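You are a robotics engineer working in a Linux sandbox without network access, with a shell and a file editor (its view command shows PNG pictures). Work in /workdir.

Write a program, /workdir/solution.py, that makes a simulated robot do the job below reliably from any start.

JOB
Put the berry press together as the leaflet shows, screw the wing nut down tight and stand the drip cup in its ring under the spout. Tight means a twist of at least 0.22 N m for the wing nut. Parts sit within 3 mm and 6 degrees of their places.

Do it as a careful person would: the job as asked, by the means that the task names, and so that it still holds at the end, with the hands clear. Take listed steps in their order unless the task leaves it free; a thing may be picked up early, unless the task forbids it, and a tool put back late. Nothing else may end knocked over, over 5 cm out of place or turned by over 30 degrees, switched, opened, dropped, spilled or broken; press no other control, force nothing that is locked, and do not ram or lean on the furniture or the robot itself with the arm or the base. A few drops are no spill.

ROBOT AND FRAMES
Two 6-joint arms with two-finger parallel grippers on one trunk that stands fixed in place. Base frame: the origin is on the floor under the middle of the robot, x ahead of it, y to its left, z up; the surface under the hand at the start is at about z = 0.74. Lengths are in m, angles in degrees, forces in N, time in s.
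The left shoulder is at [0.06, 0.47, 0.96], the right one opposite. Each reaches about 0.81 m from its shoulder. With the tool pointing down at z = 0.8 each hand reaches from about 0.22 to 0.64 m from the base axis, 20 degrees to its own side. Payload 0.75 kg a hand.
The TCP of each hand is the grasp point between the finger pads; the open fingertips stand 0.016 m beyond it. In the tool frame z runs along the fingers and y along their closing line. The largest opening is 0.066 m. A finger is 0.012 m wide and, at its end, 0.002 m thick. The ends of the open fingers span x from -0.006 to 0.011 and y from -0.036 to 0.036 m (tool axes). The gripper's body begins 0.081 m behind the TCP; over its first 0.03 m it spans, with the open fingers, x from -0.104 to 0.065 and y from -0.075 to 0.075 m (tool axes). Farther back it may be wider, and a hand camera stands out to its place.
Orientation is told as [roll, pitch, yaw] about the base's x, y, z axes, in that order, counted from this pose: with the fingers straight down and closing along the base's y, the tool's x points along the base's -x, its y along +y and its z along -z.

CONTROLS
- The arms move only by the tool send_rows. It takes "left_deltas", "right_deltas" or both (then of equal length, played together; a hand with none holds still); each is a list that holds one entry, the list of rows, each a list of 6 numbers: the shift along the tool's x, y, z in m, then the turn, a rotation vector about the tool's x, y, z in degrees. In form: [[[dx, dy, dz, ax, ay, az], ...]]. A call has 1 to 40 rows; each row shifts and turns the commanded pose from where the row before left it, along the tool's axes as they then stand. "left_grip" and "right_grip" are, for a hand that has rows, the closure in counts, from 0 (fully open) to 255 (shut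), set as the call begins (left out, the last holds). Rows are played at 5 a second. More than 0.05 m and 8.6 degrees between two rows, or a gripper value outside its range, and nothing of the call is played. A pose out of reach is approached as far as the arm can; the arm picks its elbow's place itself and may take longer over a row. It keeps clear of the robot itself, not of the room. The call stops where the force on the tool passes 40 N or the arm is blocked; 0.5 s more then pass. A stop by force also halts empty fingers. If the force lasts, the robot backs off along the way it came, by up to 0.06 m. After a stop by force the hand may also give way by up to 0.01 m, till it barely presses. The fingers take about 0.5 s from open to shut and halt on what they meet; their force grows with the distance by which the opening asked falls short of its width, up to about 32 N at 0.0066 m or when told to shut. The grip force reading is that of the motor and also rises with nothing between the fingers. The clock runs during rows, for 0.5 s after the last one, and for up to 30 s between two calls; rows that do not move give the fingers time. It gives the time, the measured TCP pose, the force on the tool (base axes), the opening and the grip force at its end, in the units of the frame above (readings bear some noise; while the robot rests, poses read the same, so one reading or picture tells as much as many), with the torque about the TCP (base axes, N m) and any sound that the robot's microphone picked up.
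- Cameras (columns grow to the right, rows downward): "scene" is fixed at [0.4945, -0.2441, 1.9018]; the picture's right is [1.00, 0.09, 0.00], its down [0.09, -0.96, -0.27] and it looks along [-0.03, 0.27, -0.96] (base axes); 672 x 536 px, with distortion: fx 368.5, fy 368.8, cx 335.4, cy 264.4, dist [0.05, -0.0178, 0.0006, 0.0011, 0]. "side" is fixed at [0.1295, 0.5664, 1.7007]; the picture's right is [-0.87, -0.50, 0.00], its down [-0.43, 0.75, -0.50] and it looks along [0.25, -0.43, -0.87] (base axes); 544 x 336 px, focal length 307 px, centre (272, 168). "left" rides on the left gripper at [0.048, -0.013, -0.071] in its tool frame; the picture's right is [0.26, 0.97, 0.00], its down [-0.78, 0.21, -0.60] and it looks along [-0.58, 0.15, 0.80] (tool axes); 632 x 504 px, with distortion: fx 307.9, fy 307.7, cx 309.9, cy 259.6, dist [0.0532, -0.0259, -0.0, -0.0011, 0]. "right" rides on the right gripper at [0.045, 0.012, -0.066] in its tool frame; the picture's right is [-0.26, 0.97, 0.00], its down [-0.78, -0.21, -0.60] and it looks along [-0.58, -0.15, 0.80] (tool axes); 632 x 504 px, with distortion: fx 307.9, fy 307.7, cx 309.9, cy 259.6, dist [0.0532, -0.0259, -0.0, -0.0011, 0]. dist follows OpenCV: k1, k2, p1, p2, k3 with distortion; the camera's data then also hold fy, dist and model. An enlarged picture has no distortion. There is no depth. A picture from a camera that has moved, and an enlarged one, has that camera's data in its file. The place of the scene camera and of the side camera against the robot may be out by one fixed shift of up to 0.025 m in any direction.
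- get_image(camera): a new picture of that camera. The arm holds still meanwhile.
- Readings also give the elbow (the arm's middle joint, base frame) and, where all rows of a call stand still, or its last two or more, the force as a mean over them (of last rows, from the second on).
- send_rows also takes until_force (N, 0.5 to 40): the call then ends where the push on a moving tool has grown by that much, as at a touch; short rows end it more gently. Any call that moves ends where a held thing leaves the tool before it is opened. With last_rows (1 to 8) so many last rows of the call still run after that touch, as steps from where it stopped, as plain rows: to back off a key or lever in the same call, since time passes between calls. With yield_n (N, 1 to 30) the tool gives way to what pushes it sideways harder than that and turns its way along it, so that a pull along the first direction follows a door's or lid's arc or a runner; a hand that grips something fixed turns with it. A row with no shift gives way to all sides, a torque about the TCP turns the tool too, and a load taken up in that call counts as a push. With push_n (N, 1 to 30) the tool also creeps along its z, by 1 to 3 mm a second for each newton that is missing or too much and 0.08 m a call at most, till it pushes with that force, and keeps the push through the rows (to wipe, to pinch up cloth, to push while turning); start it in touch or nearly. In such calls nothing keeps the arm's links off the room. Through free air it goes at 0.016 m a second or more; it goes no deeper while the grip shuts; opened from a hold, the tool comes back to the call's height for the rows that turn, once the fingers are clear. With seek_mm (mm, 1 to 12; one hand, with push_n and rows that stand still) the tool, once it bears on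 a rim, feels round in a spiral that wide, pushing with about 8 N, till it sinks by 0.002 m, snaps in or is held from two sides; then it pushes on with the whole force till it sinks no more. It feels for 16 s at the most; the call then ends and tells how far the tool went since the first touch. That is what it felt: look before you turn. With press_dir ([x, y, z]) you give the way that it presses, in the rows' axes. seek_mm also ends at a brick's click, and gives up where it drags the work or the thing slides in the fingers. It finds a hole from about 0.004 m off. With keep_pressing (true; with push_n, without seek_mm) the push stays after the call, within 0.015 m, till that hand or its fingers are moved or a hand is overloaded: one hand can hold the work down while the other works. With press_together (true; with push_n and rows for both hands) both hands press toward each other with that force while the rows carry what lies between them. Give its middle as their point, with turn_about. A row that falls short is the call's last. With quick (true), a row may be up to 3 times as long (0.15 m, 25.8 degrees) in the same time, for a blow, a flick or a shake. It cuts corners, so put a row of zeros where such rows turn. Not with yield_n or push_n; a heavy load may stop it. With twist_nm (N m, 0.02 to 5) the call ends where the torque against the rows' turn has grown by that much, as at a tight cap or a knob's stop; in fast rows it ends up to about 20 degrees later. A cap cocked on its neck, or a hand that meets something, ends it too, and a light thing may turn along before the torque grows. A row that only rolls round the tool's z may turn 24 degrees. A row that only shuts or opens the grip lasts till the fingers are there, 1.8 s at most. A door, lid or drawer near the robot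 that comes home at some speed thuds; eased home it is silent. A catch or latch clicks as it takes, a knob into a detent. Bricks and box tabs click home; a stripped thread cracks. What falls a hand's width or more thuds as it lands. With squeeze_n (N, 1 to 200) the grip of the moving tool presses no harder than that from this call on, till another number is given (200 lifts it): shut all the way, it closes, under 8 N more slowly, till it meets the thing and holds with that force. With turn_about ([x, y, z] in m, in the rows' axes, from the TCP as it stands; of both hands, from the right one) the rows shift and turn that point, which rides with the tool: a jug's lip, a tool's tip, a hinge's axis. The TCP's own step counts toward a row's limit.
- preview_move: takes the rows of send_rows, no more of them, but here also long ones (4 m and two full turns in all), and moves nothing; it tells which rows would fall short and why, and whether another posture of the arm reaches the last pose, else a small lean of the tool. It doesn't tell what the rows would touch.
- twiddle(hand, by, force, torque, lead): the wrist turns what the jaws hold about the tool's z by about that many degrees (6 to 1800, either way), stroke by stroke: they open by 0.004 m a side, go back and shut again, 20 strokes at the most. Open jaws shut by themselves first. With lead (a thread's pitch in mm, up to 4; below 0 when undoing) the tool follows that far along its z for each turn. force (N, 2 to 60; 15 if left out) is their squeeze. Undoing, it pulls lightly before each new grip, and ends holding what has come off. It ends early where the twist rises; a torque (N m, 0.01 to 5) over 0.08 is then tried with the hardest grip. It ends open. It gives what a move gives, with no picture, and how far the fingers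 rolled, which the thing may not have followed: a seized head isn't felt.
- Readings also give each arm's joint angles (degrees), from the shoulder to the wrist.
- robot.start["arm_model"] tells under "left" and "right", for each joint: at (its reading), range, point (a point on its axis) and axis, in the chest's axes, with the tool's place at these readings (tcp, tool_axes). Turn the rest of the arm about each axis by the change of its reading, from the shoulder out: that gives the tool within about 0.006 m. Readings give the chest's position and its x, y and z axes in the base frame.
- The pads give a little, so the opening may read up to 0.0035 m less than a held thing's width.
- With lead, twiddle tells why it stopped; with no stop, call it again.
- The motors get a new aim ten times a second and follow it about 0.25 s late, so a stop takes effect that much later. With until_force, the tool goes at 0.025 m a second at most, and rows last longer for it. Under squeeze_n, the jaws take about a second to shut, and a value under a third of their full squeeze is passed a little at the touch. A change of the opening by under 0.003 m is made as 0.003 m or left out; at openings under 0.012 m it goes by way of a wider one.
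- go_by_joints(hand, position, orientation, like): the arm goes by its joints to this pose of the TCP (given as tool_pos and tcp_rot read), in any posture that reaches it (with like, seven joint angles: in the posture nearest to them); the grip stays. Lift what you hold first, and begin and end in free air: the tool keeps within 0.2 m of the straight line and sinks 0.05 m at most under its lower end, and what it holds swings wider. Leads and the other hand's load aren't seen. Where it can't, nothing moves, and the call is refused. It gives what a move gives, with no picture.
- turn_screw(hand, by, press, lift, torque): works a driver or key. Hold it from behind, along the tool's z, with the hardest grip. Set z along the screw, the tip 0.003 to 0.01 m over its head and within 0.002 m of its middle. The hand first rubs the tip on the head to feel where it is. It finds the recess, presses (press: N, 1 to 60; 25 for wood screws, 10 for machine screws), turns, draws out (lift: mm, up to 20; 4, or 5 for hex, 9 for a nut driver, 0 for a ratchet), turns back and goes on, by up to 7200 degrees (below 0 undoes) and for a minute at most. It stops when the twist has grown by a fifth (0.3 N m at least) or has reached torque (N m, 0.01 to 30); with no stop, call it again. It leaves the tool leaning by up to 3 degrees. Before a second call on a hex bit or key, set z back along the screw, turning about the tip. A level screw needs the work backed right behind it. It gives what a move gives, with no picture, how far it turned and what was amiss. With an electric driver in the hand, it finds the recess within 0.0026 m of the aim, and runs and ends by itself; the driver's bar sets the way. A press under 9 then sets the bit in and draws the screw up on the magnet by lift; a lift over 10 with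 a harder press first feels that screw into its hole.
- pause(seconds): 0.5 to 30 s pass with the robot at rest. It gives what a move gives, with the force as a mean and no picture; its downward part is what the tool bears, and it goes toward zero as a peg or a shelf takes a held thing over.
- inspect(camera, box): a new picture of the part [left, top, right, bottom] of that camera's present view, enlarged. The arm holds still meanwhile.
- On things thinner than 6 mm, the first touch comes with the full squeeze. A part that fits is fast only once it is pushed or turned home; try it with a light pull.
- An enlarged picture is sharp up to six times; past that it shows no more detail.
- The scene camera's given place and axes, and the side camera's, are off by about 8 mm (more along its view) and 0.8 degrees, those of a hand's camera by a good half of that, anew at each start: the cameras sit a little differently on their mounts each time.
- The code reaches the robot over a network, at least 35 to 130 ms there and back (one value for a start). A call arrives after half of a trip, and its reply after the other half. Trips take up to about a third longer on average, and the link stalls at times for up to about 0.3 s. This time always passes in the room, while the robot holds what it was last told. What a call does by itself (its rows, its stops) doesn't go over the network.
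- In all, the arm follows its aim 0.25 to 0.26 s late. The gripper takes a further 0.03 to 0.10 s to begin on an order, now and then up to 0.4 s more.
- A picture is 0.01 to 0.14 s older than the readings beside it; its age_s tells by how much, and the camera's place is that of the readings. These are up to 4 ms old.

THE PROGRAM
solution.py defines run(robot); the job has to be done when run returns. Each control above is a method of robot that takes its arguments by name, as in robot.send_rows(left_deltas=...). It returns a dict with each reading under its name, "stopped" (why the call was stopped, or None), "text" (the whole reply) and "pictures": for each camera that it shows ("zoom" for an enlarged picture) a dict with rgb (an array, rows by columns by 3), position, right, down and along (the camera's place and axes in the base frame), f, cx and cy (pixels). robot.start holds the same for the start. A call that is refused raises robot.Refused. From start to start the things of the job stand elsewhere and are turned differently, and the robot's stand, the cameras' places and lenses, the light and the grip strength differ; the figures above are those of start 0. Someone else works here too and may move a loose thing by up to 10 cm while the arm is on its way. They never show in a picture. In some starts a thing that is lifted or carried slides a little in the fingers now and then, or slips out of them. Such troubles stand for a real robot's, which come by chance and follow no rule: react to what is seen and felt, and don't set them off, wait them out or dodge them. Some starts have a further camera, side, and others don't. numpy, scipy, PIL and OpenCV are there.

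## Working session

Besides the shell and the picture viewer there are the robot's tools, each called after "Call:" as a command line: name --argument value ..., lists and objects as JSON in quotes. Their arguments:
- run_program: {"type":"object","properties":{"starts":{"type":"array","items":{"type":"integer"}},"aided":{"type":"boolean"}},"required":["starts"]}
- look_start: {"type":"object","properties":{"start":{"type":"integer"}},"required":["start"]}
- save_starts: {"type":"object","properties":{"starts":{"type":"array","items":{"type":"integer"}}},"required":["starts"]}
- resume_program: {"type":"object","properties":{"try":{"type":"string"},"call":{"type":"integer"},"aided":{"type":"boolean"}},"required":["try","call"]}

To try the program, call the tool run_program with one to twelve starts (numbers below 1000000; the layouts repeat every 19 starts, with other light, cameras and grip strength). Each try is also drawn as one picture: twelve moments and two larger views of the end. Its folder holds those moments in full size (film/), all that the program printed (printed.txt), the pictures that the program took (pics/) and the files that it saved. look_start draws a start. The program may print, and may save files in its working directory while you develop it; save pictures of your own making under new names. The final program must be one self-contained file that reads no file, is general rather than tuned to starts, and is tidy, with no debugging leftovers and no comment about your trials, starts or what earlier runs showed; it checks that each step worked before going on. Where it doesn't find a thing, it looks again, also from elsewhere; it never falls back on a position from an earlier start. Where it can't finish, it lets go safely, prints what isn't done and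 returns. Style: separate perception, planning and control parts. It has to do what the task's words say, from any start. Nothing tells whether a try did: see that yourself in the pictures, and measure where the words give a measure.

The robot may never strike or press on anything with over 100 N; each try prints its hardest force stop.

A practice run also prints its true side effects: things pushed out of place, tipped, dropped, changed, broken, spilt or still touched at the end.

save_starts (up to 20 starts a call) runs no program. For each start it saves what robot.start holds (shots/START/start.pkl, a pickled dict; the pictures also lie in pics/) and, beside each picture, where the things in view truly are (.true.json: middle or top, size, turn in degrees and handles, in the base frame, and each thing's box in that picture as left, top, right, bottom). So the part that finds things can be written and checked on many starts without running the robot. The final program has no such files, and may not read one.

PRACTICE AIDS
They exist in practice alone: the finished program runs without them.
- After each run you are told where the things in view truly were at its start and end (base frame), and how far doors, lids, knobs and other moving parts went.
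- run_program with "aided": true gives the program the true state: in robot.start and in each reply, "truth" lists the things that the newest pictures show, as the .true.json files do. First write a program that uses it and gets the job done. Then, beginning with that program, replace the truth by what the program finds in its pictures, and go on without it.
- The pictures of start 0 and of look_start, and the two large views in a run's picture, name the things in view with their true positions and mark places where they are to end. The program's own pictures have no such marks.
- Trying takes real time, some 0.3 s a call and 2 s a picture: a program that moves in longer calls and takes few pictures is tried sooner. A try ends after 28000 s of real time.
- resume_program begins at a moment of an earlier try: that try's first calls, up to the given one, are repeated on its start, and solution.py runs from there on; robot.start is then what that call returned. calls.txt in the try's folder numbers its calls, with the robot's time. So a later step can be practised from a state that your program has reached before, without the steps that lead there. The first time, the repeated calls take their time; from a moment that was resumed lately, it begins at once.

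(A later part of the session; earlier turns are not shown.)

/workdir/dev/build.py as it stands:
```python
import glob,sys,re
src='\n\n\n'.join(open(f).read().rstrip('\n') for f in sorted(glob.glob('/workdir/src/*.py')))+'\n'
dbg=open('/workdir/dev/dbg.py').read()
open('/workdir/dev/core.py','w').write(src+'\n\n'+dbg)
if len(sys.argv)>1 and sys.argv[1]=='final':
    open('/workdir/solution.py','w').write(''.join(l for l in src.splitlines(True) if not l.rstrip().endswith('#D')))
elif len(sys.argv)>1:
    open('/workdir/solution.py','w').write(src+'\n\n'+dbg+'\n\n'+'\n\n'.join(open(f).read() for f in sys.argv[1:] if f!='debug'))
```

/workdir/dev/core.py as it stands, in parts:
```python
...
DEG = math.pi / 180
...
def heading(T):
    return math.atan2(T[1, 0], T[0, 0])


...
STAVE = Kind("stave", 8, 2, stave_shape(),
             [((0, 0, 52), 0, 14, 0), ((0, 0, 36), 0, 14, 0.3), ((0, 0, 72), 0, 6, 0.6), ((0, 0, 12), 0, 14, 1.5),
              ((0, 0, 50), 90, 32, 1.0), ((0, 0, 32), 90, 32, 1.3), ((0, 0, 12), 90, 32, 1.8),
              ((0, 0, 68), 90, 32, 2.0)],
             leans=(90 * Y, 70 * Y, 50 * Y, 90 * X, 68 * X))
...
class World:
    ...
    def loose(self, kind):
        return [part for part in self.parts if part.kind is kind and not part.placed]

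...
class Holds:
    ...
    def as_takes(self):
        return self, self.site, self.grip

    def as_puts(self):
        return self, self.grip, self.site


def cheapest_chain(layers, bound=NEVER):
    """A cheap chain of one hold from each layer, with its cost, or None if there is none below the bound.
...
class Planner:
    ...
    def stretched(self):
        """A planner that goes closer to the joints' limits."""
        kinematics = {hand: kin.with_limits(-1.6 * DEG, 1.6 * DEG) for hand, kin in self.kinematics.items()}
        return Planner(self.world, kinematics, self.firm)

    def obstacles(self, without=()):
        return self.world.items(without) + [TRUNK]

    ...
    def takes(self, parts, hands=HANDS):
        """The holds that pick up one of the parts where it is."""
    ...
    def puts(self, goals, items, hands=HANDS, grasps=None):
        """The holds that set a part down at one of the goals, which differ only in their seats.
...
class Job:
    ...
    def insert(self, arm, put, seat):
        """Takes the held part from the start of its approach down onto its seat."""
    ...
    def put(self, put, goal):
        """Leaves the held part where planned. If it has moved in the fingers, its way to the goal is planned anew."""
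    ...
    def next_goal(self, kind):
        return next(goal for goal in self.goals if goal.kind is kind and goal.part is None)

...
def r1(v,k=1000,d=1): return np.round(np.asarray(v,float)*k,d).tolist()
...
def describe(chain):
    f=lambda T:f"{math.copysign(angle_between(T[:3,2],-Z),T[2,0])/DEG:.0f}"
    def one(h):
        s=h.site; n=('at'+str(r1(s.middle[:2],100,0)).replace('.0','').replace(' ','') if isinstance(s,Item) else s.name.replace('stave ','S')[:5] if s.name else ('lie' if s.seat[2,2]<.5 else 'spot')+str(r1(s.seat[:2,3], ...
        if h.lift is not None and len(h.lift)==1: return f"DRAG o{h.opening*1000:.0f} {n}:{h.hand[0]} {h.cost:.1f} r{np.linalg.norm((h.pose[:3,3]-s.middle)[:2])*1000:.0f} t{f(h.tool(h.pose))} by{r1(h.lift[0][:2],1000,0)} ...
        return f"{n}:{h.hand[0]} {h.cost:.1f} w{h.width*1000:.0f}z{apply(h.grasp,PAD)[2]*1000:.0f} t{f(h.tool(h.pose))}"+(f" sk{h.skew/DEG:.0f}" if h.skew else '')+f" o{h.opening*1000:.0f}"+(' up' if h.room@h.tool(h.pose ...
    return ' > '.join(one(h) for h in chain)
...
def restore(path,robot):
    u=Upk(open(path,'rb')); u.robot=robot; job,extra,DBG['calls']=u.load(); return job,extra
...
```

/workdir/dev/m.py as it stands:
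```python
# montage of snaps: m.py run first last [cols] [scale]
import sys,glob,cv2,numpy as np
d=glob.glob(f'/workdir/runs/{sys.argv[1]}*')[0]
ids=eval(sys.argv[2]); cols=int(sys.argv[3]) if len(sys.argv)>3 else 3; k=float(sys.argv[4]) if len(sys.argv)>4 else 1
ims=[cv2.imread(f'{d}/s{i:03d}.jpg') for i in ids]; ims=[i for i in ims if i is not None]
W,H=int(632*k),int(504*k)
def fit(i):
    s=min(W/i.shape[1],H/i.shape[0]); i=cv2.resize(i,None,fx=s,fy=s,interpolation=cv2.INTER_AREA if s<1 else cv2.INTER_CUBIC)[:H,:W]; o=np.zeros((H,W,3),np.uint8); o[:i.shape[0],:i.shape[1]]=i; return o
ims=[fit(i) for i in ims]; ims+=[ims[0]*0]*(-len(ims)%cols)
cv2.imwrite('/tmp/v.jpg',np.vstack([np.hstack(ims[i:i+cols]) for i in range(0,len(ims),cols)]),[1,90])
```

```bash
cd /workdir && cat src/38_eyes.py src/36_world.py
```

```text
class Eyes:
    """Takes pictures and keeps the world up to date."""

    def __init__(self, robot):
        self.robot, self.world = robot, None
        self.tints = {hand: white_point(robot.start["pictures"][hand]["rgb"]) for hand in HANDS}
        self.scene_used, self.blind = None, {}

    def overhead(self):
        """A sharp view of the whole table, joined from enlarged pictures of the scene camera."""
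        wide = self.robot.get_image(camera="scene")["pictures"]["scene"]
        whole = View(wide, 1)
        pixels = whole.project(np.array(list(itertools.product((0.18, 0.84), (-0.8, 0.8), (TABLE_Z, TABLE_Z + 0.08)))))
        full = np.array([whole.width, whole.height])
        size = full // 3.5
        low, high = np.clip(pixels.min(0), 0, full - size), np.clip(pixels.max(0), size, full)
        counts = np.ceil((high - low - 8) / (size - 8)).astype(int)
        corners = itertools.product(*(np.linspace(low[k], high[k] - size[k], counts[k]) for k in range(2)))
        tiles = [self.robot.inspect(camera="scene", box=[int(value) for value in (*corner, *(corner + size))])
                 ["pictures"]["zoom"] for corner in np.floor(list(corners))]
        picture = overhead_picture(wide, tiles)
        return View(picture, white_point(picture["rgb"][250:750, 400:1700]))

    def survey(self, wanted=None):
        """Finds the press and the fixtures at first, and every time the parts that are not yet in place.

        If no part of a wanted kind is plain to see, one of an odd colour or a doubtful one will do.
        """
        view = self.overhead()
        if self.world is None:
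            pictures = [picture for name, picture in self.robot.start["pictures"].items() if name != "scene"]
            calibration = find_press(view, [View(picture, white_point(picture["rgb"])) for picture in pictures])
            if calibration is None:
                raise Trouble("the press is not to be seen")
            self.world = World(calibration)
        if not self.world.fixtures:
            find_fixtures(view, self.world)
        view.T = self.world.calibration.scene
        earlier = [part for part in self.world.parts if not part.placed]
        self.world.parts = [part for part in self.world.parts if part.placed]
        if self.scene_used is not None:
            self.follow_press(view)
        detect_all(view, self.world)
        log("recall", len(self.world.parts), [k.name for k in KINDS if self.world.lacks(k)])  #D
        self.world.recall(earlier)
        for look, least in ((view, 0.5), (view.lenient(), 0.58), (view, 0.42)):
            if wanted is not None and not self.world.loose(wanted):
                detect(look, self.world, wanted, lying=True, least=least)
        if self.scene_used is None:
            self.world.note_extent()
            self.world.note_extent(bare_table(view, self.world))
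        self.scene_used = view.T
        log("survey", [(part.kind.name[:6], round(float(part.merit), 2)) for part in self.world.parts if not part.placed and part.merit < 0.7], len(self.world.parts))  #D
        snap("survey", view, [(item.shape, item.T) for item in self.world.fixtures + self.world.parts])  #D

    def search(self, arm, kind):
        """Looks for a kind of part with a hand's camera."""
        view = self.hand_view(arm)
        view.usable = ~self.blind[arm.name]
        for look in (view, view.lenient()):
            if not self.world.loose(kind):
                detect(look, self.world, kind, lying=True, least=0.6)
        snap("search", view, [(item.shape, item.T) for item in self.world.loose(kind)])  #D

    def follow_press(self, view):
        """Finds the press again in an overhead view, as it may have been pushed."""
        T, others = self.world.press, self.world.sights([self.world.press_item])
        poses = [T @ upright((0, 0, 0), yaw * DEG) for yaw in range(-15, 16, 3)]
        cov = spread((10 * MM, 10 * MM, 0.1 * MM), (0.02 * DEG, 0.02 * DEG, 5 * DEG))
        for _, start in slide_search(view, PRESS, poses, 45 * MM, resolution=400)[:1]:
            fit = refine(view, PRESS, T, cov, others, start, reach=10)
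            step = step_between(T, fit.T)
            log("follow", round(fit.quality, 2), rs(step))  #D
            if fit.quality > 0.55 and (np.linalg.norm(step[:3]) > 2 * MM or abs(step[5]) > 1 * DEG):
                self.world.move_press(fit.T)

    def settle_survey(self):
        """Moves what the survey found by what has since been learnt of the scene camera's place."""
        change = self.world.calibration.scene @ inverse(self.scene_used)
        for item in self.world.fixtures + self.world.parts:
            shift = apply(change, item.T[:3, 3]) - item.T[:3, 3]
            item.T = moved(item.T, np.r_[shift[:2], 0, 0, 0, heading(change)])
        self.world.extent = apply(change, np.insert(self.world.extent, 2, TABLE_Z, axis=1))[:, :2]

    def hand_view(self, arm):
        picture = self.robot.get_image(camera=arm.name)["pictures"][arm.name]
        DBG["pic"] = picture  #D
        return View(picture, exposed_white(picture["rgb"], self.tints[arm.name]), arm.pose @ arm.camera)

    def hiding(self, arm, without=()):
        """What may hide something from a hand's camera."""
        own = [(fingers(round(arm.opening / MM)), arm.pose)]
        if arm.held is not None and arm.held not in without:
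            own.append((arm.held.shape, arm.held_pose))
        return own + self.world.sights([*without, arm.held])

    def learn_mount(self, arm, views):
        """Corrects the place of a hand's camera by the outline of the open fingers, which are dark in all views."""
        level = np.clip(np.max([view.rgb.mean(2) for view in views], axis=0), 0.33, 0.75) - 0.25
        self.blind[arm.name] = cv2.dilate(np.uint8(level < 0.2), np.ones((9, 9))) > 0
        view = copy.copy(views[0])
        view.rgb, view.T = np.dstack([level] * 3), arm.camera
        cov = spread_about(np.eye(4), view.eye, spread((5 * MM, 5 * MM, 8 * MM), 0.5 * DEG, view.T[:3, :3]))
        shape, fit = fingers(round(arm.opening / MM)), Fit(np.eye(4), cov)
        for reach in (30, 30, 12):
            fit = refine(view, shape, np.eye(4), cov, start=fit.T, reach=reach)
        log("mount", arm.name, round(fit.quality, 2), rs(step_between(np.eye(4), fit.T)))  #D
        if fit.quality > 0.6:
            arm.camera = inverse(fit.T) @ arm.camera

    def see_press(self, arm, view, radius=0.0):
        """The press as it appears to this arm now."""
        T, others = self.world.press, self.hiding(arm, [self.world.press_item])
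        cov, start = self.world.calibration.doubt(arm, T), T
        if radius:
            for _, start in slide_search(view, PRESS, [T], radius, others, resolution=400):
                start = refine(view, PRESS, T, cov, others, start, reach=25).T
        fit = refine(view, PRESS, T, cov, others, start)
        log("press", round(fit.quality, 2), round(fit.seen, 2), rs(step_between(T, fit.T)), r1(fit.sigma()[:3], d=2))  #D
        return fit

    def calibrate(self, arm, view):
        """Learns the arm's errors from a look at the press."""
        view.T = arm.pose @ arm.camera
        fit = self.see_press(arm, view, 45 * MM)
        snap("calibrate", view, [(PRESS, fit.T)], self.hiding(arm, [self.world.press_item]))  #D
        if fit.quality > 0.5:
            self.world.calibration.learn(arm, fit, self.world.press)
        return fit.quality > 0.5

    def see_item(self, arm, view, item, hops=9):
        """The best fit of a thing on the table near where it is thought to be."""
        others, fits = self.hiding(arm, [item]), []
        shift, lean, radius = (1.5 * MM, 2 * DEG, 6 * MM) if item.fresh else (4 * MM, 6 * DEG, 26 * MM)
        for guess in [self.world.levelled(item.kind, item.T)] + ([] if item.fresh else self.other_leans(item)):
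            slope = 0.4 * DEG + min(lean, 0.5 * angle_between(guess[:3, 2], Z))
            own = spread_about(guess, apply(guess, item.shape.middle), spread(shift, (slope, slope, 4 * DEG)))
            cov = self.world.calibration.doubt(arm, guess, own)
            for _, start in slide_search(view, item.shape, [guess], radius, others, resolution=600):
                reach = 6 * MM * view.scale(item.middle)
                fits.append(thorough_fit(view, item.shape, guess, cov, others, start, reach, hops))
        return best_of(fits, Fit(item.T, None))

    def other_leans(self, item):
        """Poses that the scene camera can hardly tell from the one it gave."""
        up, eye = item.T[:3, 2], self.world.calibration.scene[:3, 3]
        lean = angle_between(up, Z)
        if item.kind is None or lean < 8 * DEG:
            return []
        leans = np.array([45, 60, 75, 90]) * DEG if lean > 30 * DEG else [0.0]
        poses = [turned_about(item.T, item.middle, unit(np.cross(Z, up)) * (other - lean)) for other in leans]
        return [self.world.rest(item.kind, T, eye) for T in poses]

    def see_part(self, arm, part, neighbours=False):
        """Measures a loose part from close by, and if asked the things round it; returns the part's pose."""
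        view = self.hand_view(arm)
        keep("part", raw=view.raw, pic={k:x for k,x in DBG['pic'].items() if k!='rgb'}, VT=view.T, tint=self.tints[arm.name], opening=arm.opening, pose=arm.pose, T=part.T, kind=part.kind.name, truth=DBG["truth"]) if DBG.get("keep") else 0  #D
        fit = self.see_item(arm, view, part)
        log("see", part.kind.name, round(fit.quality, 2), round(fit.seen, 2), rs(step_between(part.T, fit.T)))  #D
        snap(f"see {fit.quality:.2f}", view, [(part.shape, fit.T)], self.hiding(arm, [part]))  #D
        if fit.merit < 0.42:
            self.world.letdowns.append(part)
            raise Trouble(f"the {part.kind.name} is not where it was")
        part.T, part.fresh = fit.T, True
        for item in self.world.fixtures + self.world.parts if neighbours else ():
            if item is not part and not item.placed and item.distance(part.middle[None])[0] < 90 * MM:
                fit = self.see_item(arm, view, item, hops=1)
                if fit.quality > 0.6 and fit.seen > (0.5 if item.kind else 0.2):
                    item.T = fit.T
        return part.T

    def see_held(self, arm, view):
        """Measures how the part sits in the fingers, where it may have swivelled; tells whether it can be made out."""
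        part, T, pad = arm.held, arm.held_pose, apply(arm.pose, PAD)
        others = self.hiding(arm, [part])
        view = view.lenient() if part.kind is HOOP else view  # The hoop mirrors the colours round it.

        def fitted(guess, shift, swing, handicap, hops=12):
            own = spread((shift, 0.7 * MM, shift), (1.5 * DEG, swing, 1.5 * DEG), arm.pose[:3, :3])
            fit = thorough_fit(view, part.shape, guess, spread_about(guess, pad, own), others, hops=hops)
            fit.merit -= handicap
            return fit

        fit = best_of([fitted(T, 1.5 * MM, 2 * DEG, 0.0), fitted(T, 5 * MM, 9 * DEG, 0.05)])
        if fit.quality < 0.5:
            guesses = [turned_about(T, pad, arm.pose[:3, 1] * angle * DEG) for angle in range(-96, 97, 8)]
            far = best_of([fitted(guess, 4 * MM, 4 * DEG, 0.0, 1) for guess in guesses])
            fit = best_of([fit, fitted(far.T, 3 * MM, 3 * DEG, 0.12)])
        log("held", round(fit.quality, 2), round(fit.support, 2), rs(step_between(inverse(arm.grasp), inverse(arm.pose) @ fit.T)), r1(fit.sigma()[:3], d=2))  #D
        if fit.quality > 0.45:
            arm.grasp = inverse(fit.T) @ arm.pose
        return fit.quality > 0.45

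    def see_nut(self, arm, nut, press_fits):
        """The wing nut on the spindle as it appears to this arm. It may have turned and sunk.

        Little of the press shows from so near, so its fits are gathered and the best of them counts.
        """
        view = self.hand_view(arm)
        press_fits.append(self.see_press(arm, view))
        press, others = best_of(press_fits).T, self.hiding(arm, [nut])
        last = inverse(self.world.press) @ nut.T
        poses = [press @ upright((0, 0, last[2, 3]), heading(last) + yaw * DEG) for yaw in range(-90, 90, 5)]
        cov, fits = spread((1.2 * MM, 1.2 * MM, 4 * MM), (1 * DEG, 1 * DEG, 5 * DEG)), []
        for _, start in slide_search(view, nut.shape, poses, 4 * MM, others, resolution=900)[:3]:
            centred = frame(poses[0][:3, 3], start[:3, :3])
            fits.append(thorough_fit(view, nut.shape, centred, cov, others, start, hops=6))
        fit = best_of(fits, Fit(nut.T, cov))
        log("nut", round(fit.quality, 2), round(fit.seen, 2), rs(step_between(np.eye(4), inverse(press) @ fit.T)), round(heading(fit.T) / DEG, 1), r1(fit.sigma()[:3], d=2), true_of(NUT, nut.middle))  #D
        snap(f"nut {fit.quality:.2f}", view, [(PRESS, press), (nut.shape, fit.T)], self.hiding(arm, [nut, self.world.press_item]))  #D
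        keep("nut", raw=view.raw, pic={k:x for k,x in DBG['pic'].items() if k!='rgb'}, VT=view.T, tint=self.tints[arm.name], opening=arm.opening, pose=arm.pose, T=nut.T, press=press, truth=DBG["truth"]) if DBG.get("keep") else 0  #D
        if fit.merit < 0.4:
            raise Trouble("the wing nut is not to be seen on the spindle")
        nut.T = self.world.press @ inverse(press) @ fit.T
        return fit.T

    def see_seated(self, arm, part):
        """The seat of a built-in part as it appears to this arm, and the step from it to the part if that is seen."""
        view = self.hand_view(arm)
        press = self.see_press(arm, view)
        seat = press.T @ inverse(self.world.press) @ part.T
        cov = spread(2 * MM, 4 * DEG) if part.kind is CUP else spread(0.8 * MM, 1 * DEG)
        fit = thorough_fit(view, part.shape, seat, cov, self.hiding(arm, [part]), hops=3)
        step = step_between(seat, fit.T)
        log("seated", round(fit.quality, 2), round(fit.support, 2), round(fit.seen, 2), rs(step))  #D
        check_truth(None, part, "seated")  #D
        snap(f"seated {fit.quality:.2f}", view, [(PRESS, press.T), (part.shape, fit.T)], self.hiding(arm, [part, self.world.press_item]))  #D
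        return seat, step if fit.quality > 0.45 else None
class Item:
    """A thing on the table: a fixture, or a part if it has a kind.

    A placed part is built in. A fresh one has been measured from close by.
    """

    def __init__(self, shape, T, kind=None):
        self.shape, self.T, self.kind = shape, T, kind
        self.placed = False
        self.fresh = False

    @property
    def middle(self):
        return apply(self.T, self.shape.middle)

    def distance(self, points):
        return self.shape.distance(apply(inverse(self.T), points))


class World:
    """What is known of the things on the table. letdowns holds the parts that were not where they seemed to be."""

    def __init__(self, calibration):
        self.calibration = calibration
        self.fixtures, self.parts, self.extent = [], [], np.zeros((0, 2))
        self.press_item = Item(PRESS_BULK, calibration.press)
        self.letdowns = []

    @property
    def press(self):
        return self.calibration.press

    def move_press(self, T):
        for part in self.parts:
            if part.placed:
                part.T = T @ inverse(self.press) @ part.T
        self.calibration.press = T

    def loose(self, kind):
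        return [part for part in self.parts if part.kind is kind and not part.placed]

    def lacks(self, kind):
        return sum(part.kind is kind for part in self.parts) < kind.count

    def recall(self, parts):
        """Takes parts that are lacking to be where they were last, unless they have been missed there from close by."""
        for part in parts:
            free = all(other.distance(apply(part.T, part.kind.points)).min() > -3 * MM
                       and np.linalg.norm(other.middle - part.middle) > 20 * MM for other in self.parts)
            if free and self.lacks(part.kind) and part not in self.letdowns:
                part.fresh = False
                self.parts.append(part)

    def items(self, without=()):
        self.press_item.T = self.press
        return [item for item in [self.press_item] + self.fixtures + self.parts if item not in without]

    def sights(self, without=()):
        """Shapes and poses of what may hide something."""
        return [(item.shape, item.T) for item in self.items(without)]

    def note_extent(self, points=np.zeros((0, 2))):
        """Whatever lies between things that stand on the table, or between points of it, is table too."""
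        feet = [apply(item.T, item.shape.solids[0].corners) for item in self.items() if not item.placed]
        points = np.vstack([self.extent, points] + [foot[foot[:, 2] < TABLE_Z + 12 * MM, :2] for foot in feet])
        self.extent = points[ConvexHull(points).vertices]

    def on_table(self, points, margin=10 * MM):
        sides = ConvexHull(self.extent).equations
        return (points[:, :2] @ sides[:, :2].T + sides[:, 2]).max(1) < -margin

    def ground(self, points, slabs_only=False):
        """Height of the table, or of a low fixture on it, under each point."""
        levels = TABLE_Z + np.arange(0.5, 22) * MM
        probes = np.repeat(np.array(points, float)[..., None, :], len(levels), axis=-2)
        probes[..., 2] = levels
        inside = np.any([solid.distance(apply(inverse(item.T), probes)) < 0 for item in self.items(self.parts)
                         for solid in item.shape.solids[:1 if slabs_only else None]], axis=0)
        return TABLE_Z + (inside * np.arange(1, len(levels) + 1)).max(-1) * MM

    def level_places(self, radius, cell=2 * MM):
        """Points, a centimetre apart, round which the table or a slab on it is level within a radius."""
        corner, heights = np.array([0.1, -0.62]), np.zeros((350, 620), np.uint8)
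        solids = [apply(item.T, solid.corners) for item in self.items(self.parts) for solid in item.shape.solids]
        for corners in sorted(solids, key=lambda corners: corners[:, 2].max()):
            if corners[:, 2].min() < TABLE_Z + 25 * MM:
                outline = cv2.convexHull(np.int32((corners[:, 1::-1] - corner[::-1]) / cell))
                cv2.fillConvexPoly(heights, outline, round((corners[:, 2].max() - TABLE_Z) / MM) + 10)
        disc = cv2.getStructuringElement(cv2.MORPH_ELLIPSE, (2 * round(radius / cell) + 1,) * 2)
        level = (cv2.erode(heights, disc) == cv2.dilate(heights, disc)) & (heights < 35)
        points = np.c_[corner + 5 * cell * np.argwhere(level[::5, ::5]), np.zeros(level[::5, ::5].sum())]
        points = points[self.on_table(points, radius)]
        points[:, 2] = self.ground(points)
        return points[points[:, 2] < self.ground(points, slabs_only=True) + MM]

    def rest(self, kind, T, eye):
        """The pose moved along the line of sight onto the ground, and tipped as the ground demands."""
        for _ in range(2):
            points, middle = apply(T, kind.points), apply(T, kind.shape.middle)
            if kind is STAVE or kind is WASHER:
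                lowest = points[points[:, 2] < points[:, 2].min() + 3 * MM]
                gaps = lowest[:, 2] - np.percentile(self.ground(lowest, kind is STAVE), 65 if kind is STAVE else 95)
            else:
                gaps, arms = points[:, 2] - self.ground(points), np.c_[np.ones(len(points)), (points - middle)[:, :2]]
                plane = linprog([1, 0, 0], -arms, gaps, bounds=[(None, None), (-0.4, 0.4), (-0.4, 0.4)]).x
                T, gaps = turned_about(T, middle, [plane[2], -plane[1], 0]), gaps + arms[:, 1:] @ plane[1:]
            T = shifted(T, (middle - eye) / (eye[2] - middle[2]) * gaps.min())
        return T

    def misfit(self, kind, T):
        """How far a part that rests on the table or a slab seems to float over it, by errors of measuring."""
        points = apply(T, kind.points)
        lowest = points[points[:, 2] < points[:, 2].min() + 3 * MM]
        gap = lowest[:, 2].min() - np.percentile(self.ground(lowest, slabs_only=True), 65)
        return gap if gap < 5 * MM else 0.0

    def levelled(self, kind, T):
        """The pose set upright, if it is nearly so and the ground bears the part all round; else the pose as it is."""
        if kind is None or angle_between(T[:3, 2], Z) > (8 if kind is STAVE else 25) * DEG:
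            return T
        middle = apply(T, kind.shape.middle)
        level = turned_about(T, middle, turn_vector(turn_between(T[:3, 2], Z)))
        feet = apply(level, kind.points[kind.points[:, 2] < 4 * MM])
        heights = self.ground(feet, slabs_only=kind is STAVE)
        bearings = np.sort(np.arctan2(*(feet - middle)[heights > heights.max() - MM].T[1::-1]))
        return level if np.diff(np.r_[bearings, bearings[0] + 2 * math.pi]).max() < 160 * DEG else T

    def props_up(self, kind, T):
        """Whether anything stands near enough to the raised part of a leaning body to bear it."""
        points = apply(T, kind.points)
        points = points[points[:, 2] > points[:, 2].min() + 7 * MM]
        return any(item.distance(points).min() < 6 * MM for item in self.items())
```

```bash
cd /workdir && sed -n 288,336p src/42_planner.py; cat src/40_goals.py; cat dev/dry.py
```

```text
        return Holds({hand: self.kinematics[hand] for hand in hands}, grasps or grasps_of(kind, self.firm), goals,
                     [goal.seat @ goal.turns for goal in goals], way, check)

    def hardest_first(self, goals):
        """Sorts the goals of one step so that those come first which their neighbours would hinder most."""
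        def hardship(goal):
            neighbours = [Item(other.kind.shape, other.seat) for other in goals if other is not goal]
            alone, among = (cheapest_chain([self.puts([goal], self.obstacles() + extra).as_puts()])[1]
                            for extra in ([], neighbours))
            return min(among, 6) + min(alone, 9)

        if len(goals) > 1:
            goals = sorted(goals, key=hardship, reverse=True)
            del goals[0].approach[0]
        return goals

    def plan(self, goal, parts, hands=HANDS, near=None, away=()):
        """The cheapest chain of holds that brings one of the parts to the goal, or None.

        First holds that are turned like the tool's pose near are preferred. If points are given
        in away, the part first goes to a free spot far from them.
        """
        items = self.obstacles(parts if len(parts) == 1 else ())
        takes, puts = self.takes(parts, hands), self.puts([goal], items)
        takes.prefer(near)
        best, cost = (None, NEVER) if len(away) else cheapest_chain([takes.as_takes(), puts.as_puts()])
        if cost < 4 or None in (cheapest_chain([takes.as_takes()])[0], cheapest_chain([puts.as_puts()])[0]):
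            return best
        spots = self.free_spots(goal.kind, items, any(part.T[2, 2] < 0.9 for part in parts), away)
        spots = self.puts(spots, items) if spots else None
        for relays in (1, 2) if spots else ():
            layers = [takes.as_takes()] + [spots.as_puts(), spots.as_takes()] * relays + [puts.as_puts()]
            chain, total = cheapest_chain(layers, cost - relays * (RELAY_COST + 0.5))
            if chain:
                best, cost = chain, total + relays * RELAY_COST
        return best

    def plan_held(self, arm, goal, direct):
        """The hold with which an arm can leave the part as it has it, at the goal or else on a free spot; or None."""
        items, grasp = self.obstacles([arm.held]), Grasps([(arm.grasp, arm.take.width, 0)])
        chain = cheapest_chain([self.puts([goal], items, [arm.name], grasp).as_puts()])[0] if direct else None
        spots = [] if chain else self.free_spots(goal.kind, items, True)
        if spots:
            down = self.puts(spots, items, [arm.name], grasp).as_puts()
            onward = [self.puts(spots, items).as_takes(), self.puts([goal], items).as_puts()]
            chain = cheapest_chain([down] + onward)[0] or cheapest_chain([down])[0]
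        return chain[0] if chain else None

    def raised(self, arm, T):
# ======================================================================================
# Planning: where the parts go
# ======================================================================================

class Goal:
    """A place for a part: its seat, and the height over the seat at which it first meets a rim.

    approach leads from free air to just over that rim, in mm along the seat's x and above the rim.
    Free spots, where a part is left only for a while, have no name.
    """

    def __init__(self, name, kind, seat, entry=0.0, approach=((0, 22), (0, 19), (0, 11))):
        self.name, self.kind, self.seat, self.entry = name, kind, seat, entry
        self.approach = [out * MM * seat[:3, 0] + (entry + up * MM) * Z for out, up in approach]
        self.in_press, self.part, self.doubtful, self.fall = name is not None, None, False, 0.0
        self.turns = WASHER.turns if kind is NUT and self.in_press else kind.turns

    def stop_short(self, fall):
        """Has the part let go that far over its place, into which it then slides by its weight."""
        rise = fall - self.fall
        self.seat, self.entry, self.fall = shifted(self.seat, rise * Z), self.entry - rise, fall
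        self.approach = [shift - rise * Z for shift in self.approach]

    def way(self):
        """The displacements from its seat that the part goes through."""
        return [frame(shift) for shift in (self.approach[0] + 8 * MM * Z, *self.approach, Z * self.entry / 2)]


class Crank:
    """The circle on which the shut fingertips push a wing of the nut round, with the tool's axes kept as they are.

    Slanted fingers meet the wing behind their tips, at the contact, and go higher where they lean over the hub.
    """

    RADIUS, LEVEL = 35 * MM, 12 * MM

    def __init__(self, hand, axes):
        self.hand, self.axes, self.slant = hand, axes, axes[:, 2] * [1, 1, 0]
        self.contact = FINGERTIP - (11 * self.slant + 4.8 * np.linalg.norm(self.slant) * Z) @ axes * MM

    def point(self, foot, angle):
        """The place of the contact at an angle round the nut, whose foot is at the given point."""
        outward = np.array([math.cos(angle), math.sin(angle), 0])
        return foot + self.RADIUS * outward + (self.LEVEL + 4.5 * MM * self.slant @ outward) * Z

    def tool(self, foot, angle):
        return frame(self.point(foot, angle) - self.axes @ self.contact, self.axes)


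def free_spot(kind, seat):
    return Goal(None, kind, seat, approach=((0, 42), (0, 22), (0, 14)))


def leaflet_goals(press):
    """The steps of the leaflet, in order. The goals within one step may be met in any order."""
    def on_spindle(name, kind, height):
        return Goal(name, kind, press @ upright((0, 0, height)), SPINDLE_TOP - height)

    pockets = [press @ upright((0, 0, 0), k * math.pi / 4) @ upright((POCKET_RADIUS, 0, DISH_FLOOR)) for k in range(8)]
    hub = DISH_FLOOR + SIEVE.height
    stack = hub + PLATE.height + SPACER.height * np.arange(3)
    return [[on_spindle("sieve disc", SIEVE, DISH_FLOOR)],
            [Goal(f"stave {k + 1}", STAVE, seat, POCKET_TOP - DISH_FLOOR, ((10, 22), (0, 19), (0, 11)))
             for k, seat in enumerate(pockets)],
            [Goal("hoop", HOOP, press @ upright((0, 0, DISH_FLOOR + SHOULDER)), STAVE.height - SHOULDER,
                  ((0, 69), (0, 19), (0, 11)))],
            [on_spindle("press plate", PLATE, hub)],
            [on_spindle("lower spacer block", SPACER, stack[0])],
            [on_spindle("upper spacer block", SPACER, stack[1])],
            [on_spindle("thrust washer", WASHER, stack[2])],
            [on_spindle("wing nut", NUT, THREAD_START)],
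            [Goal("drip cup", CUP, press @ upright((RING_X, 0, RING_FLOOR)), 5 * MM, ((22, 25), (22, 7), (0, 7)))]]
# dry run of the job's planning logic; argv: seeds (layout = seed % 19; seeds >= 19 shuffle some parts), cost limit
import sys; sys.path.insert(0,'dev')
from plan import *
import core
core.log=lambda *a:None
import os
WEAK=bool(os.environ.get('WEAK'))
class Dry(Job):
    def __init__(s,w,lim):
        s.world,s.planner,s.active,s.tight,s.troubles=w,Planner(w,KIN),None,False,[]; s.arms={}; s.out=[]; s.n=0; s.lim=lim
    def prepare(s):
        s.goals=[g for step in leaflet_goals(s.world.press) for g in s.planner.hardest_first(step)]; return True
    def approach(s,plan,parts):
        t=time.time(); c=plan(parts); t=time.time()-t
        if c and (max(h.cost for h in c)>s.lim or len(c)>4 or len(c)==1 or t>15 or len(getattr(plan,'keywords',{}).get('away',()))): s.out.append(f'{parts[0].kind.name[:6]} '+describe(c)[:150]+f' {t:.0f}s')
        return c
    def pick(s,take): s.part=take.site
    def put(s,put,goal):
        s.n+=1; s.part.T=shifted(put.pose,-put.site.fall*Z); s.part.placed=put.site.in_press; put.site.part=s.part
    def drag(s,h): h.site.T=shifted(h.site.T,h.lift[0])
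    def is_weak(s): return WEAK
    def survey(s,wanted=None): pass
    def screw_down(s,nut): s.planner.crank(nut.T[:3,3]); return True
    def tighten(s,nut): s.planner.stretched().wring(nut); return True
def shuffle(w,seed):
    r=np.random.default_rng(seed)
    for part in r.choice(w.parts,6,replace=False):
        if part.T[2,2]<.9: continue
        for _ in range(30):
            T=moved(part.T,np.r_[r.uniform(.04,.1)*unit(np.r_[r.standard_normal(2),0]),0,0,r.uniform(-.6,.6)])
            if not(.23<T[0,3]<.72 and abs(T[1,3])<.68): continue
            T=w.rest(part.kind,T,T[:3,3]+9*Z); p=apply(T,part.kind.points); p[:,2]=np.maximum(p[:,2],p[:,2].min()+.004)
            if T[2,2]>.99 and clearance(p,0.,w.items([part]))>.003 and min((q.distance(T[None,:3,3]+.004*Z)[0] for q in w.parts if q is not part))>part.kind.radius*.5 and min(np.linalg.norm((T[:3,3]-k.shoulder)[:2]) for k in KIN.values())<.73: part.T=T; break
def topple(w,seed):
    r=np.random.default_rng(seed+1000)
    for part in r.choice(w.loose(STAVE),2,replace=False):
        for _ in range(30):
            c=part.middle+r.uniform(0,.06)*unit(np.r_[r.standard_normal(2),0]); c[2]=TABLE_Z
            if not(.23<c[0]<.72 and abs(c[1])<.68) or min(np.linalg.norm((c-k.shoulder)[:2]) for k in KIN.values())>.70: continue
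            R0=turn(Z*r.uniform(0,6.28))@turn((Y if r.random()<.65 else X)*90*DEG); ax=np.cross(R0[:,2],Z); best=None
            for a in np.arange(-30,31,3)*DEG:
                R=turn(ax*a)@R0; T=frame(c-R@STAVE.shape.middle,R); p=apply(T,STAVE.points); T=shifted(T,Z*(w.ground(p)-p[:,2]).max())
                h=apply(T,[0,0,.033])[2]
                if best is None or h<best[0]: best=(h,T)
            T=best[1]; p=apply(T,STAVE.points)
            if min(q.distance(p).min() for q in w.parts if q is not part)>.002 and w.press_item.distance(p+.003*Z).min()>0 and w.fixtures[-1].distance(p).min()>.003: part.T=T; break
if __name__=='__main__':
  for s in eval(sys.argv[1]):
    w=load(s%19); t=time.time()
    if s>=19: shuffle(w,s)
    if s>=57: topple(w,s)
    j=Dry(w,float(sys.argv[2])); res='ok'
    try: j.assemble()
    except Trouble as e: res=f'FAIL {e} {[(q.kind.name[:6],r1(q.middle[:2],100,0)) for q in w.loose(next(g for g in j.goals if g.part is None).kind)]}'
    print(s,res,f'{time.time()-t:.0f}s moves',j.n,*('\n   '+o for o in j.out),flush=True)
```

```bash
cd /workdir && grep -n "#####\|=====\|chain\|TROUBLE\|survey\|recall" runs/069_start78/log.txt | cut -c1-250 | tail -70; ls runs/069_start78/*.pkl | tail -12
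```

```text
1:[75 c21] recall 14 ['stave']
2:[75 c21] survey [] 14
17:[107 c41] ##### sieve disc
18:[107 c41] ===== at[34,-14]:l 0.9 w26z15 t-30 o48 > sieve:l 0.8 w26z15 t-30 o41
21:[115 c46] chain at[34,-14]:l 1.0 w26z15 t-30 o48 > sieve:l 0.8 w26z15 t-30 o41
53:[157 c86] ##### stave 2
54:[157 c86] ===== at[30,24]:l 0.1 w14z52 t15 o36 > S2:l 1.7 w14z52 t15 o29
56:[163 c89] chain at[30,24]:l 0.1 w14z52 t15 o36 > S2:l 1.7 w14z52 t15 o29
76:[196 c118] ##### stave 8
77:[196 c118] ===== at[37,57]:l 0.3 w14z52 t-23 o36 > S8:l 0.6 w14z52 t-23 o29
79:[204 c122] chain at[36,57]:l 0.3 w14z52 t-22 o36 > S8:l 0.6 w14z52 t-23 o29
99:[238 c151] ##### stave 3
100:[238 c151] ===== at[46,61]:l 0.1 w14z52 t15 o36 > S3:l 0.4 w14z52 t15 o29
102:[241 c154] chain at[46,61]:l 0.1 w14z52 t15 o36 > S3:l 0.4 w14z52 t15 o29
122:[271 c182] ##### stave 6
123:[271 c182] ===== at[64,24]:l 0.2 w14z52 t23 o36 > S6:l 0.5 w14z52 t22 o29
125:[278 c186] chain at[64,24]:l 0.2 w14z52 t22 o36 > S6:l 0.5 w14z52 t22 o29
145:[312 c215] ##### stave 5
146:[317 c215] ===== at[65,5]:l 3.5 w6z72 t-45 sk-13 o34 up > S5:l 1.6 w6z72 t-45 o21
148:[323 c218] chain at[66,5]:l 3.3 w6z72 t-45 sk-26 o40 > S5:l 1.6 w6z72 t-45 o21
236:[470 c348] ##### stave 1
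237:[476 c348] ===== at[40,24]:l 0.2 w14z52 t23 o36 > lie[60,57]:l 0.2 w14z52 t0 o29 > lie[60,57]:l 1.6 w6z72 t45 o21 > S1:l 1.5 w6z72 t-45 o21
239:[487 c351] chain at[40,24]:l 0.4 w14z52 t20 o36 > lie[60,57]:l 0.2 w14z52 t0 o29 > lie[60,57]:l 1.6 w6z72 t45 o21 > S1:l 1.5 w6z72 t-45 o21
252:[513 c374] ===== at[58,60]:l 1.1 w6z72 t45 o28 > S1:l 1.5 w6z72 t-45 o21
254:[518 c377] chain at[58,60]:l 1.2 w6z72 t45 o28 > S1:l 1.5 w6z72 t-45 o21
274:[547 c405] ##### stave 7
276:[585 c425] recall 16 []
277:[585 c425] survey [('stave', 0.62), ('stave', 0.61)] 16
278:[585 c425] ===== at[35,51]:l 0.1 w14z52 t15 o36 > S7:l 0.4 w14z52 t15 o29
280:[594 c428] chain at[35,51]:l 0.1 w14z52 t15 o36 > S7:l 0.4 w14z52 t15 o29
301:[626 c457] ##### stave 4
302:[627 c457] TROUBLE stave 4 no stave can be brought to its place
304:[672 c477] recall 16 []
305:[672 c477] survey [('stave', 0.62)] 16
306:[672 c477] TROUBLE stave 4 no stave can be brought to its place
308:[712 c494] recall 15 ['stave']
309:[712 c494] survey [('stave', 0.62)] 16
310:[712 c494] TROUBLE stave 4 no stave can be brought to its place
runs/069_start78/k0351_part.pkl
runs/069_start78/k0354_part.pkl
runs/069_start78/k0364_look.pkl
runs/069_start78/k0367_look.pkl
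runs/069_start78/k0377_part.pkl
runs/069_start78/k0380_part.pkl
runs/069_start78/k0390_look.pkl
runs/069_start78/k0393_look.pkl
runs/069_start78/k0428_part.pkl
runs/069_start78/k0431_part.pkl
runs/069_start78/k0441_look.pkl
runs/069_start78/k0444_look.pkl
```

```bash
cd /workdir && ls runs/069_start78/ | grep -v "^k0\|^s[0-9]" | head -40; grep -n "def restore" -A25 src/*.py dev/*.py | head -60; grep -n "def checkpoint" -A14 src/*.py dev/*.py | head -30; ls runs/069_start78/s*.jpg | tail -5
```

```text
calls.txt
ck0041_ready.pkl
ck0062_sieve_disc.pkl
ck0106_stave_2.pkl
ck0139_stave_8.pkl
ck0170_stave_3.pkl
ck0203_stave_6.pkl
ck0234_stave_5.pkl
ck0367_None.pkl
ck0393_stave_1.pkl
ck0444_stave_7.pkl
film
film.png
log.txt
pics
printed.txt
solution.py
dev/core.py:3021:def restore(path,robot):
dev/core.py-3022-    u=Upk(open(path,'rb')); u.robot=robot; job,extra,DBG['calls']=u.load(); return job,extra
dev/core.py-3023-def check_creep(arm,pic):
dev/core.py-3024-    d=step_between(arm.read_pose@arm.given_camera,camera_frame(pic))
dev/core.py-3025-    DBG['pic']=pic
dev/core.py-3026-    if np.linalg.norm(d[:3])>.35*MM: log('  creep',rs(d))
dev/core.py-3027-def off(arm,seat): return rs(step_between(np.eye(4),inverse(seat)@arm.pose@inverse(arm.grasp)))
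dev/core.py-3028-def keep_look(job,arm,v,press):
dev/core.py-3029-    P=arm.pose@inverse(arm.grasp); T=job.world.press if press is None else press.T
dev/core.py-3030-    if DBG.get('keep'): keep('look',raw=v.raw,pic={k:x for k,x in DBG['pic'].items() if k!='rgb'},T=v.T,pose=arm.pose,P=P,press=T,kind=arm.held.kind.name,truth=DBG['truth'],opening=arm.opening,tint=job.eyes.tints[arm.name])
dev/core.py-3031-    snap('look',v,[(PRESS,T),(arm.held.shape,P)],job.eyes.hiding(arm,[job.world.press_item,arm.held]))
--
dev/dbg.py:52:def restore(path,robot):
dev/dbg.py-53-    u=Upk(open(path,'rb')); u.robot=robot; job,extra,DBG['calls']=u.load(); return job,extra
dev/dbg.py-54-def check_creep(arm,pic):
dev/dbg.py-55-    d=step_between(arm.read_pose@arm.given_camera,camera_frame(pic))
dev/dbg.py-56-    DBG['pic']=pic
dev/dbg.py-57-    if np.linalg.norm(d[:3])>.35*MM: log('  creep',rs(d))
dev/dbg.py-58-def off(arm,seat): return rs(step_between(np.eye(4),inverse(seat)@arm.pose@inverse(arm.grasp)))
dev/dbg.py-59-def keep_look(job,arm,v,press):
dev/dbg.py-60-    P=arm.pose@inverse(arm.grasp); T=job.world.press if press is None else press.T
dev/dbg.py-61-    if DBG.get('keep'): keep('look',raw=v.raw,pic={k:x for k,x in DBG['pic'].items() if k!='rgb'},T=v.T,pose=arm.pose,P=P,press=T,kind=arm.held.kind.name,truth=DBG['truth'],opening=arm.opening,tint=job.eyes.tints[arm.name])
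dev/dbg.py-62-    snap('look',v,[(PRESS,T),(arm.held.shape,P)],job.eyes.hiding(arm,[job.world.press_item,arm.held]))
dev/core.py:3018:def checkpoint(job,tag='',**extra):
dev/core.py-3019-    if not DBG['live']: return
dev/core.py-3020-    with open(f"ck{DBG['calls']:04d}_{str(tag).replace(' ','_')}.pkl",'wb') as f: Pk(f).dump((job,extra,DBG['calls']))
dev/core.py-3021-def restore(path,robot):
dev/core.py-3022-    u=Upk(open(path,'rb')); u.robot=robot; job,extra,DBG['calls']=u.load(); return job,extra
dev/core.py-3023-def check_creep(arm,pic):
dev/core.py-3024-    d=step_between(arm.read_pose@arm.given_camera,camera_frame(pic))
dev/core.py-3025-    DBG['pic']=pic
dev/core.py-3026-    if np.linalg.norm(d[:3])>.35*MM: log('  creep',rs(d))
dev/core.py-3027-def off(arm,seat): return rs(step_between(np.eye(4),inverse(seat)@arm.pose@inverse(arm.grasp)))
dev/core.py-3028-def keep_look(job,arm,v,press):
dev/core.py-3029-    P=arm.pose@inverse(arm.grasp); T=job.world.press if press is None else press.T
dev/core.py-3030-    if DBG.get('keep'): keep('look',raw=v.raw,pic={k:x for k,x in DBG['pic'].items() if k!='rgb'},T=v.T,pose=arm.pose,P=P,press=T,kind=arm.held.kind.name,truth=DBG['truth'],opening=arm.opening,tint=job.eyes.tints[arm.name])
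dev/core.py-3031-    snap('look',v,[(PRESS,T),(arm.held.shape,P)],job.eyes.hiding(arm,[job.world.press_item,arm.held]))
--
dev/dbg.py:49:def checkpoint(job,tag='',**extra):
dev/dbg.py-50-    if not DBG['live']: return
dev/dbg.py-51-    with open(f"ck{DBG['calls']:04d}_{str(tag).replace(' ','_')}.pkl",'wb') as f: Pk(f).dump((job,extra,DBG['calls']))
dev/dbg.py-52-def restore(path,robot):
dev/dbg.py-53-    u=Upk(open(path,'rb')); u.robot=robot; job,extra,DBG['calls']=u.load(); return job,extra
dev/dbg.py-54-def check_creep(arm,pic):
dev/dbg.py-55-    d=step_between(arm.read_pose@arm.given_camera,camera_frame(pic))
dev/dbg.py-56-    DBG['pic']=pic
dev/dbg.py-57-    if np.linalg.norm(d[:3])>.35*MM: log('  creep',rs(d))
dev/dbg.py-58-def off(arm,seat): return rs(step_between(np.eye(4),inverse(seat)@arm.pose@inverse(arm.grasp)))
dev/dbg.py-59-def keep_look(job,arm,v,press):
dev/dbg.py-60-    P=arm.pose@inverse(arm.grasp); T=job.world.press if press is None else press.T
dev/dbg.py-61-    if DBG.get('keep'): keep('look',raw=v.raw,pic={k:x for k,x in DBG['pic'].items() if k!='rgb'},T=v.T,pose=arm.pose,P=P,press=T,kind=arm.held.kind.name,truth=DBG['truth'],opening=arm.opening,tint=job.eyes.tints[arm.name])
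dev/dbg.py-62-    snap('look',v,[(PRESS,T),(arm.held.shape,P)],job.eyes.hiding(arm,[job.world.press_item,arm.held]))
runs/069_start78/s055.jpg
runs/069_start78/s056.jpg
runs/069_start78/s057.jpg
runs/069_start78/s058.jpg
runs/069_start78/s059.jpg
```

```bash
cd /workdir && export OMP_NUM_THREADS=1 && python3 dev/build.py && cat > /tmp/a78.py <<'E'
import sys; sys.path.insert(0,'dev')
from core import *
import core
job,ex=restore('runs/069_start78/ck0444_stave_7.pkl',None)
w=job.world
for p in w.parts:
    if p.kind is STAVE: print(p.placed, r1(p.T[:3,3]), r1(p.T[:3,2],1,2), round(heading(p.T)/DEG), getattr(p,'merit',None))
for f in w.fixtures: print('fix',r1(f.T[:3,3]),round(heading(f.T)/DEG))
print([g.name for g in job.goals][:9])
arm=job.active; put=ex['put']; part=arm.held; part.T=put.pose; part.placed=True; put.site.part=part
g=job.next_goal(STAVE); parts=w.loose(STAVE); print(g.name,len(parts))
for pl in (job.planner,job.planner.stretched()):
    t=cheapest_chain([pl.takes(parts).as_takes()]); print('take',t[1], t[0] and describe(t[0]))
    t=cheapest_chain([pl.puts([g],pl.obstacles(parts)).as_puts()]); print('put',t[1], t[0] and describe(t[0]))
E
python3 /tmp/a78.py; python3 dev/m.py 069_start78 "[0,59]" 1 0.6
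```

```text
True [442.8, 179.6, 815.5] [-0.0, -0.0, 1.0] 90 0.9296721846530287
True [404.6, 85.4, 815.5] [-0.0, -0.0, 1.0] 45 0.8707654003500608
True [498.2, 125.0, 815.5] [-0.0, -0.0, 1.0] -180 0.8347298100596531
True [404.0, 163.2, 815.5] [-0.0, -0.0, 1.0] 135 0.8231281588420852
True [482.4, 86.0, 815.5] [-0.0, -0.0, 1.0] -45 0.7716200918955297
True [443.6, 69.6, 815.5] [-0.0, -0.0, 1.0] 90 0.9533135984910784
False [737.7, -31.3, 751.2] [-0.07, 1.0, 0.03] 11 0.617654522399332
False [343.7, 506.4, 749.1] [-0.01, -0.0, 1.0] -177 0.6067016921455388
fix [451.5, 417.0, 740.4] -89
fix [443.1, -211.7, 743.9] -92
fix [718.4, 129.2, 748.6] -86
['sieve disc', 'stave 2', 'stave 8', 'stave 3', 'stave 6', 'stave 5', 'stave 1', 'stave 7', 'stave 4']
stave 4 1
take inf None
put 0.42073403898915074 S4:l 0.4 w14z52 t15 o29
take inf None
put 0.42073403898915074 S4:l 0.4 w14z52 t15 o29[ WARN:0@0.011] global loadsave.cpp:275 findDecoder imread_('/workdir/runs/069_start78/s000.jpg'): can't open/read file: check file path/integrity
```

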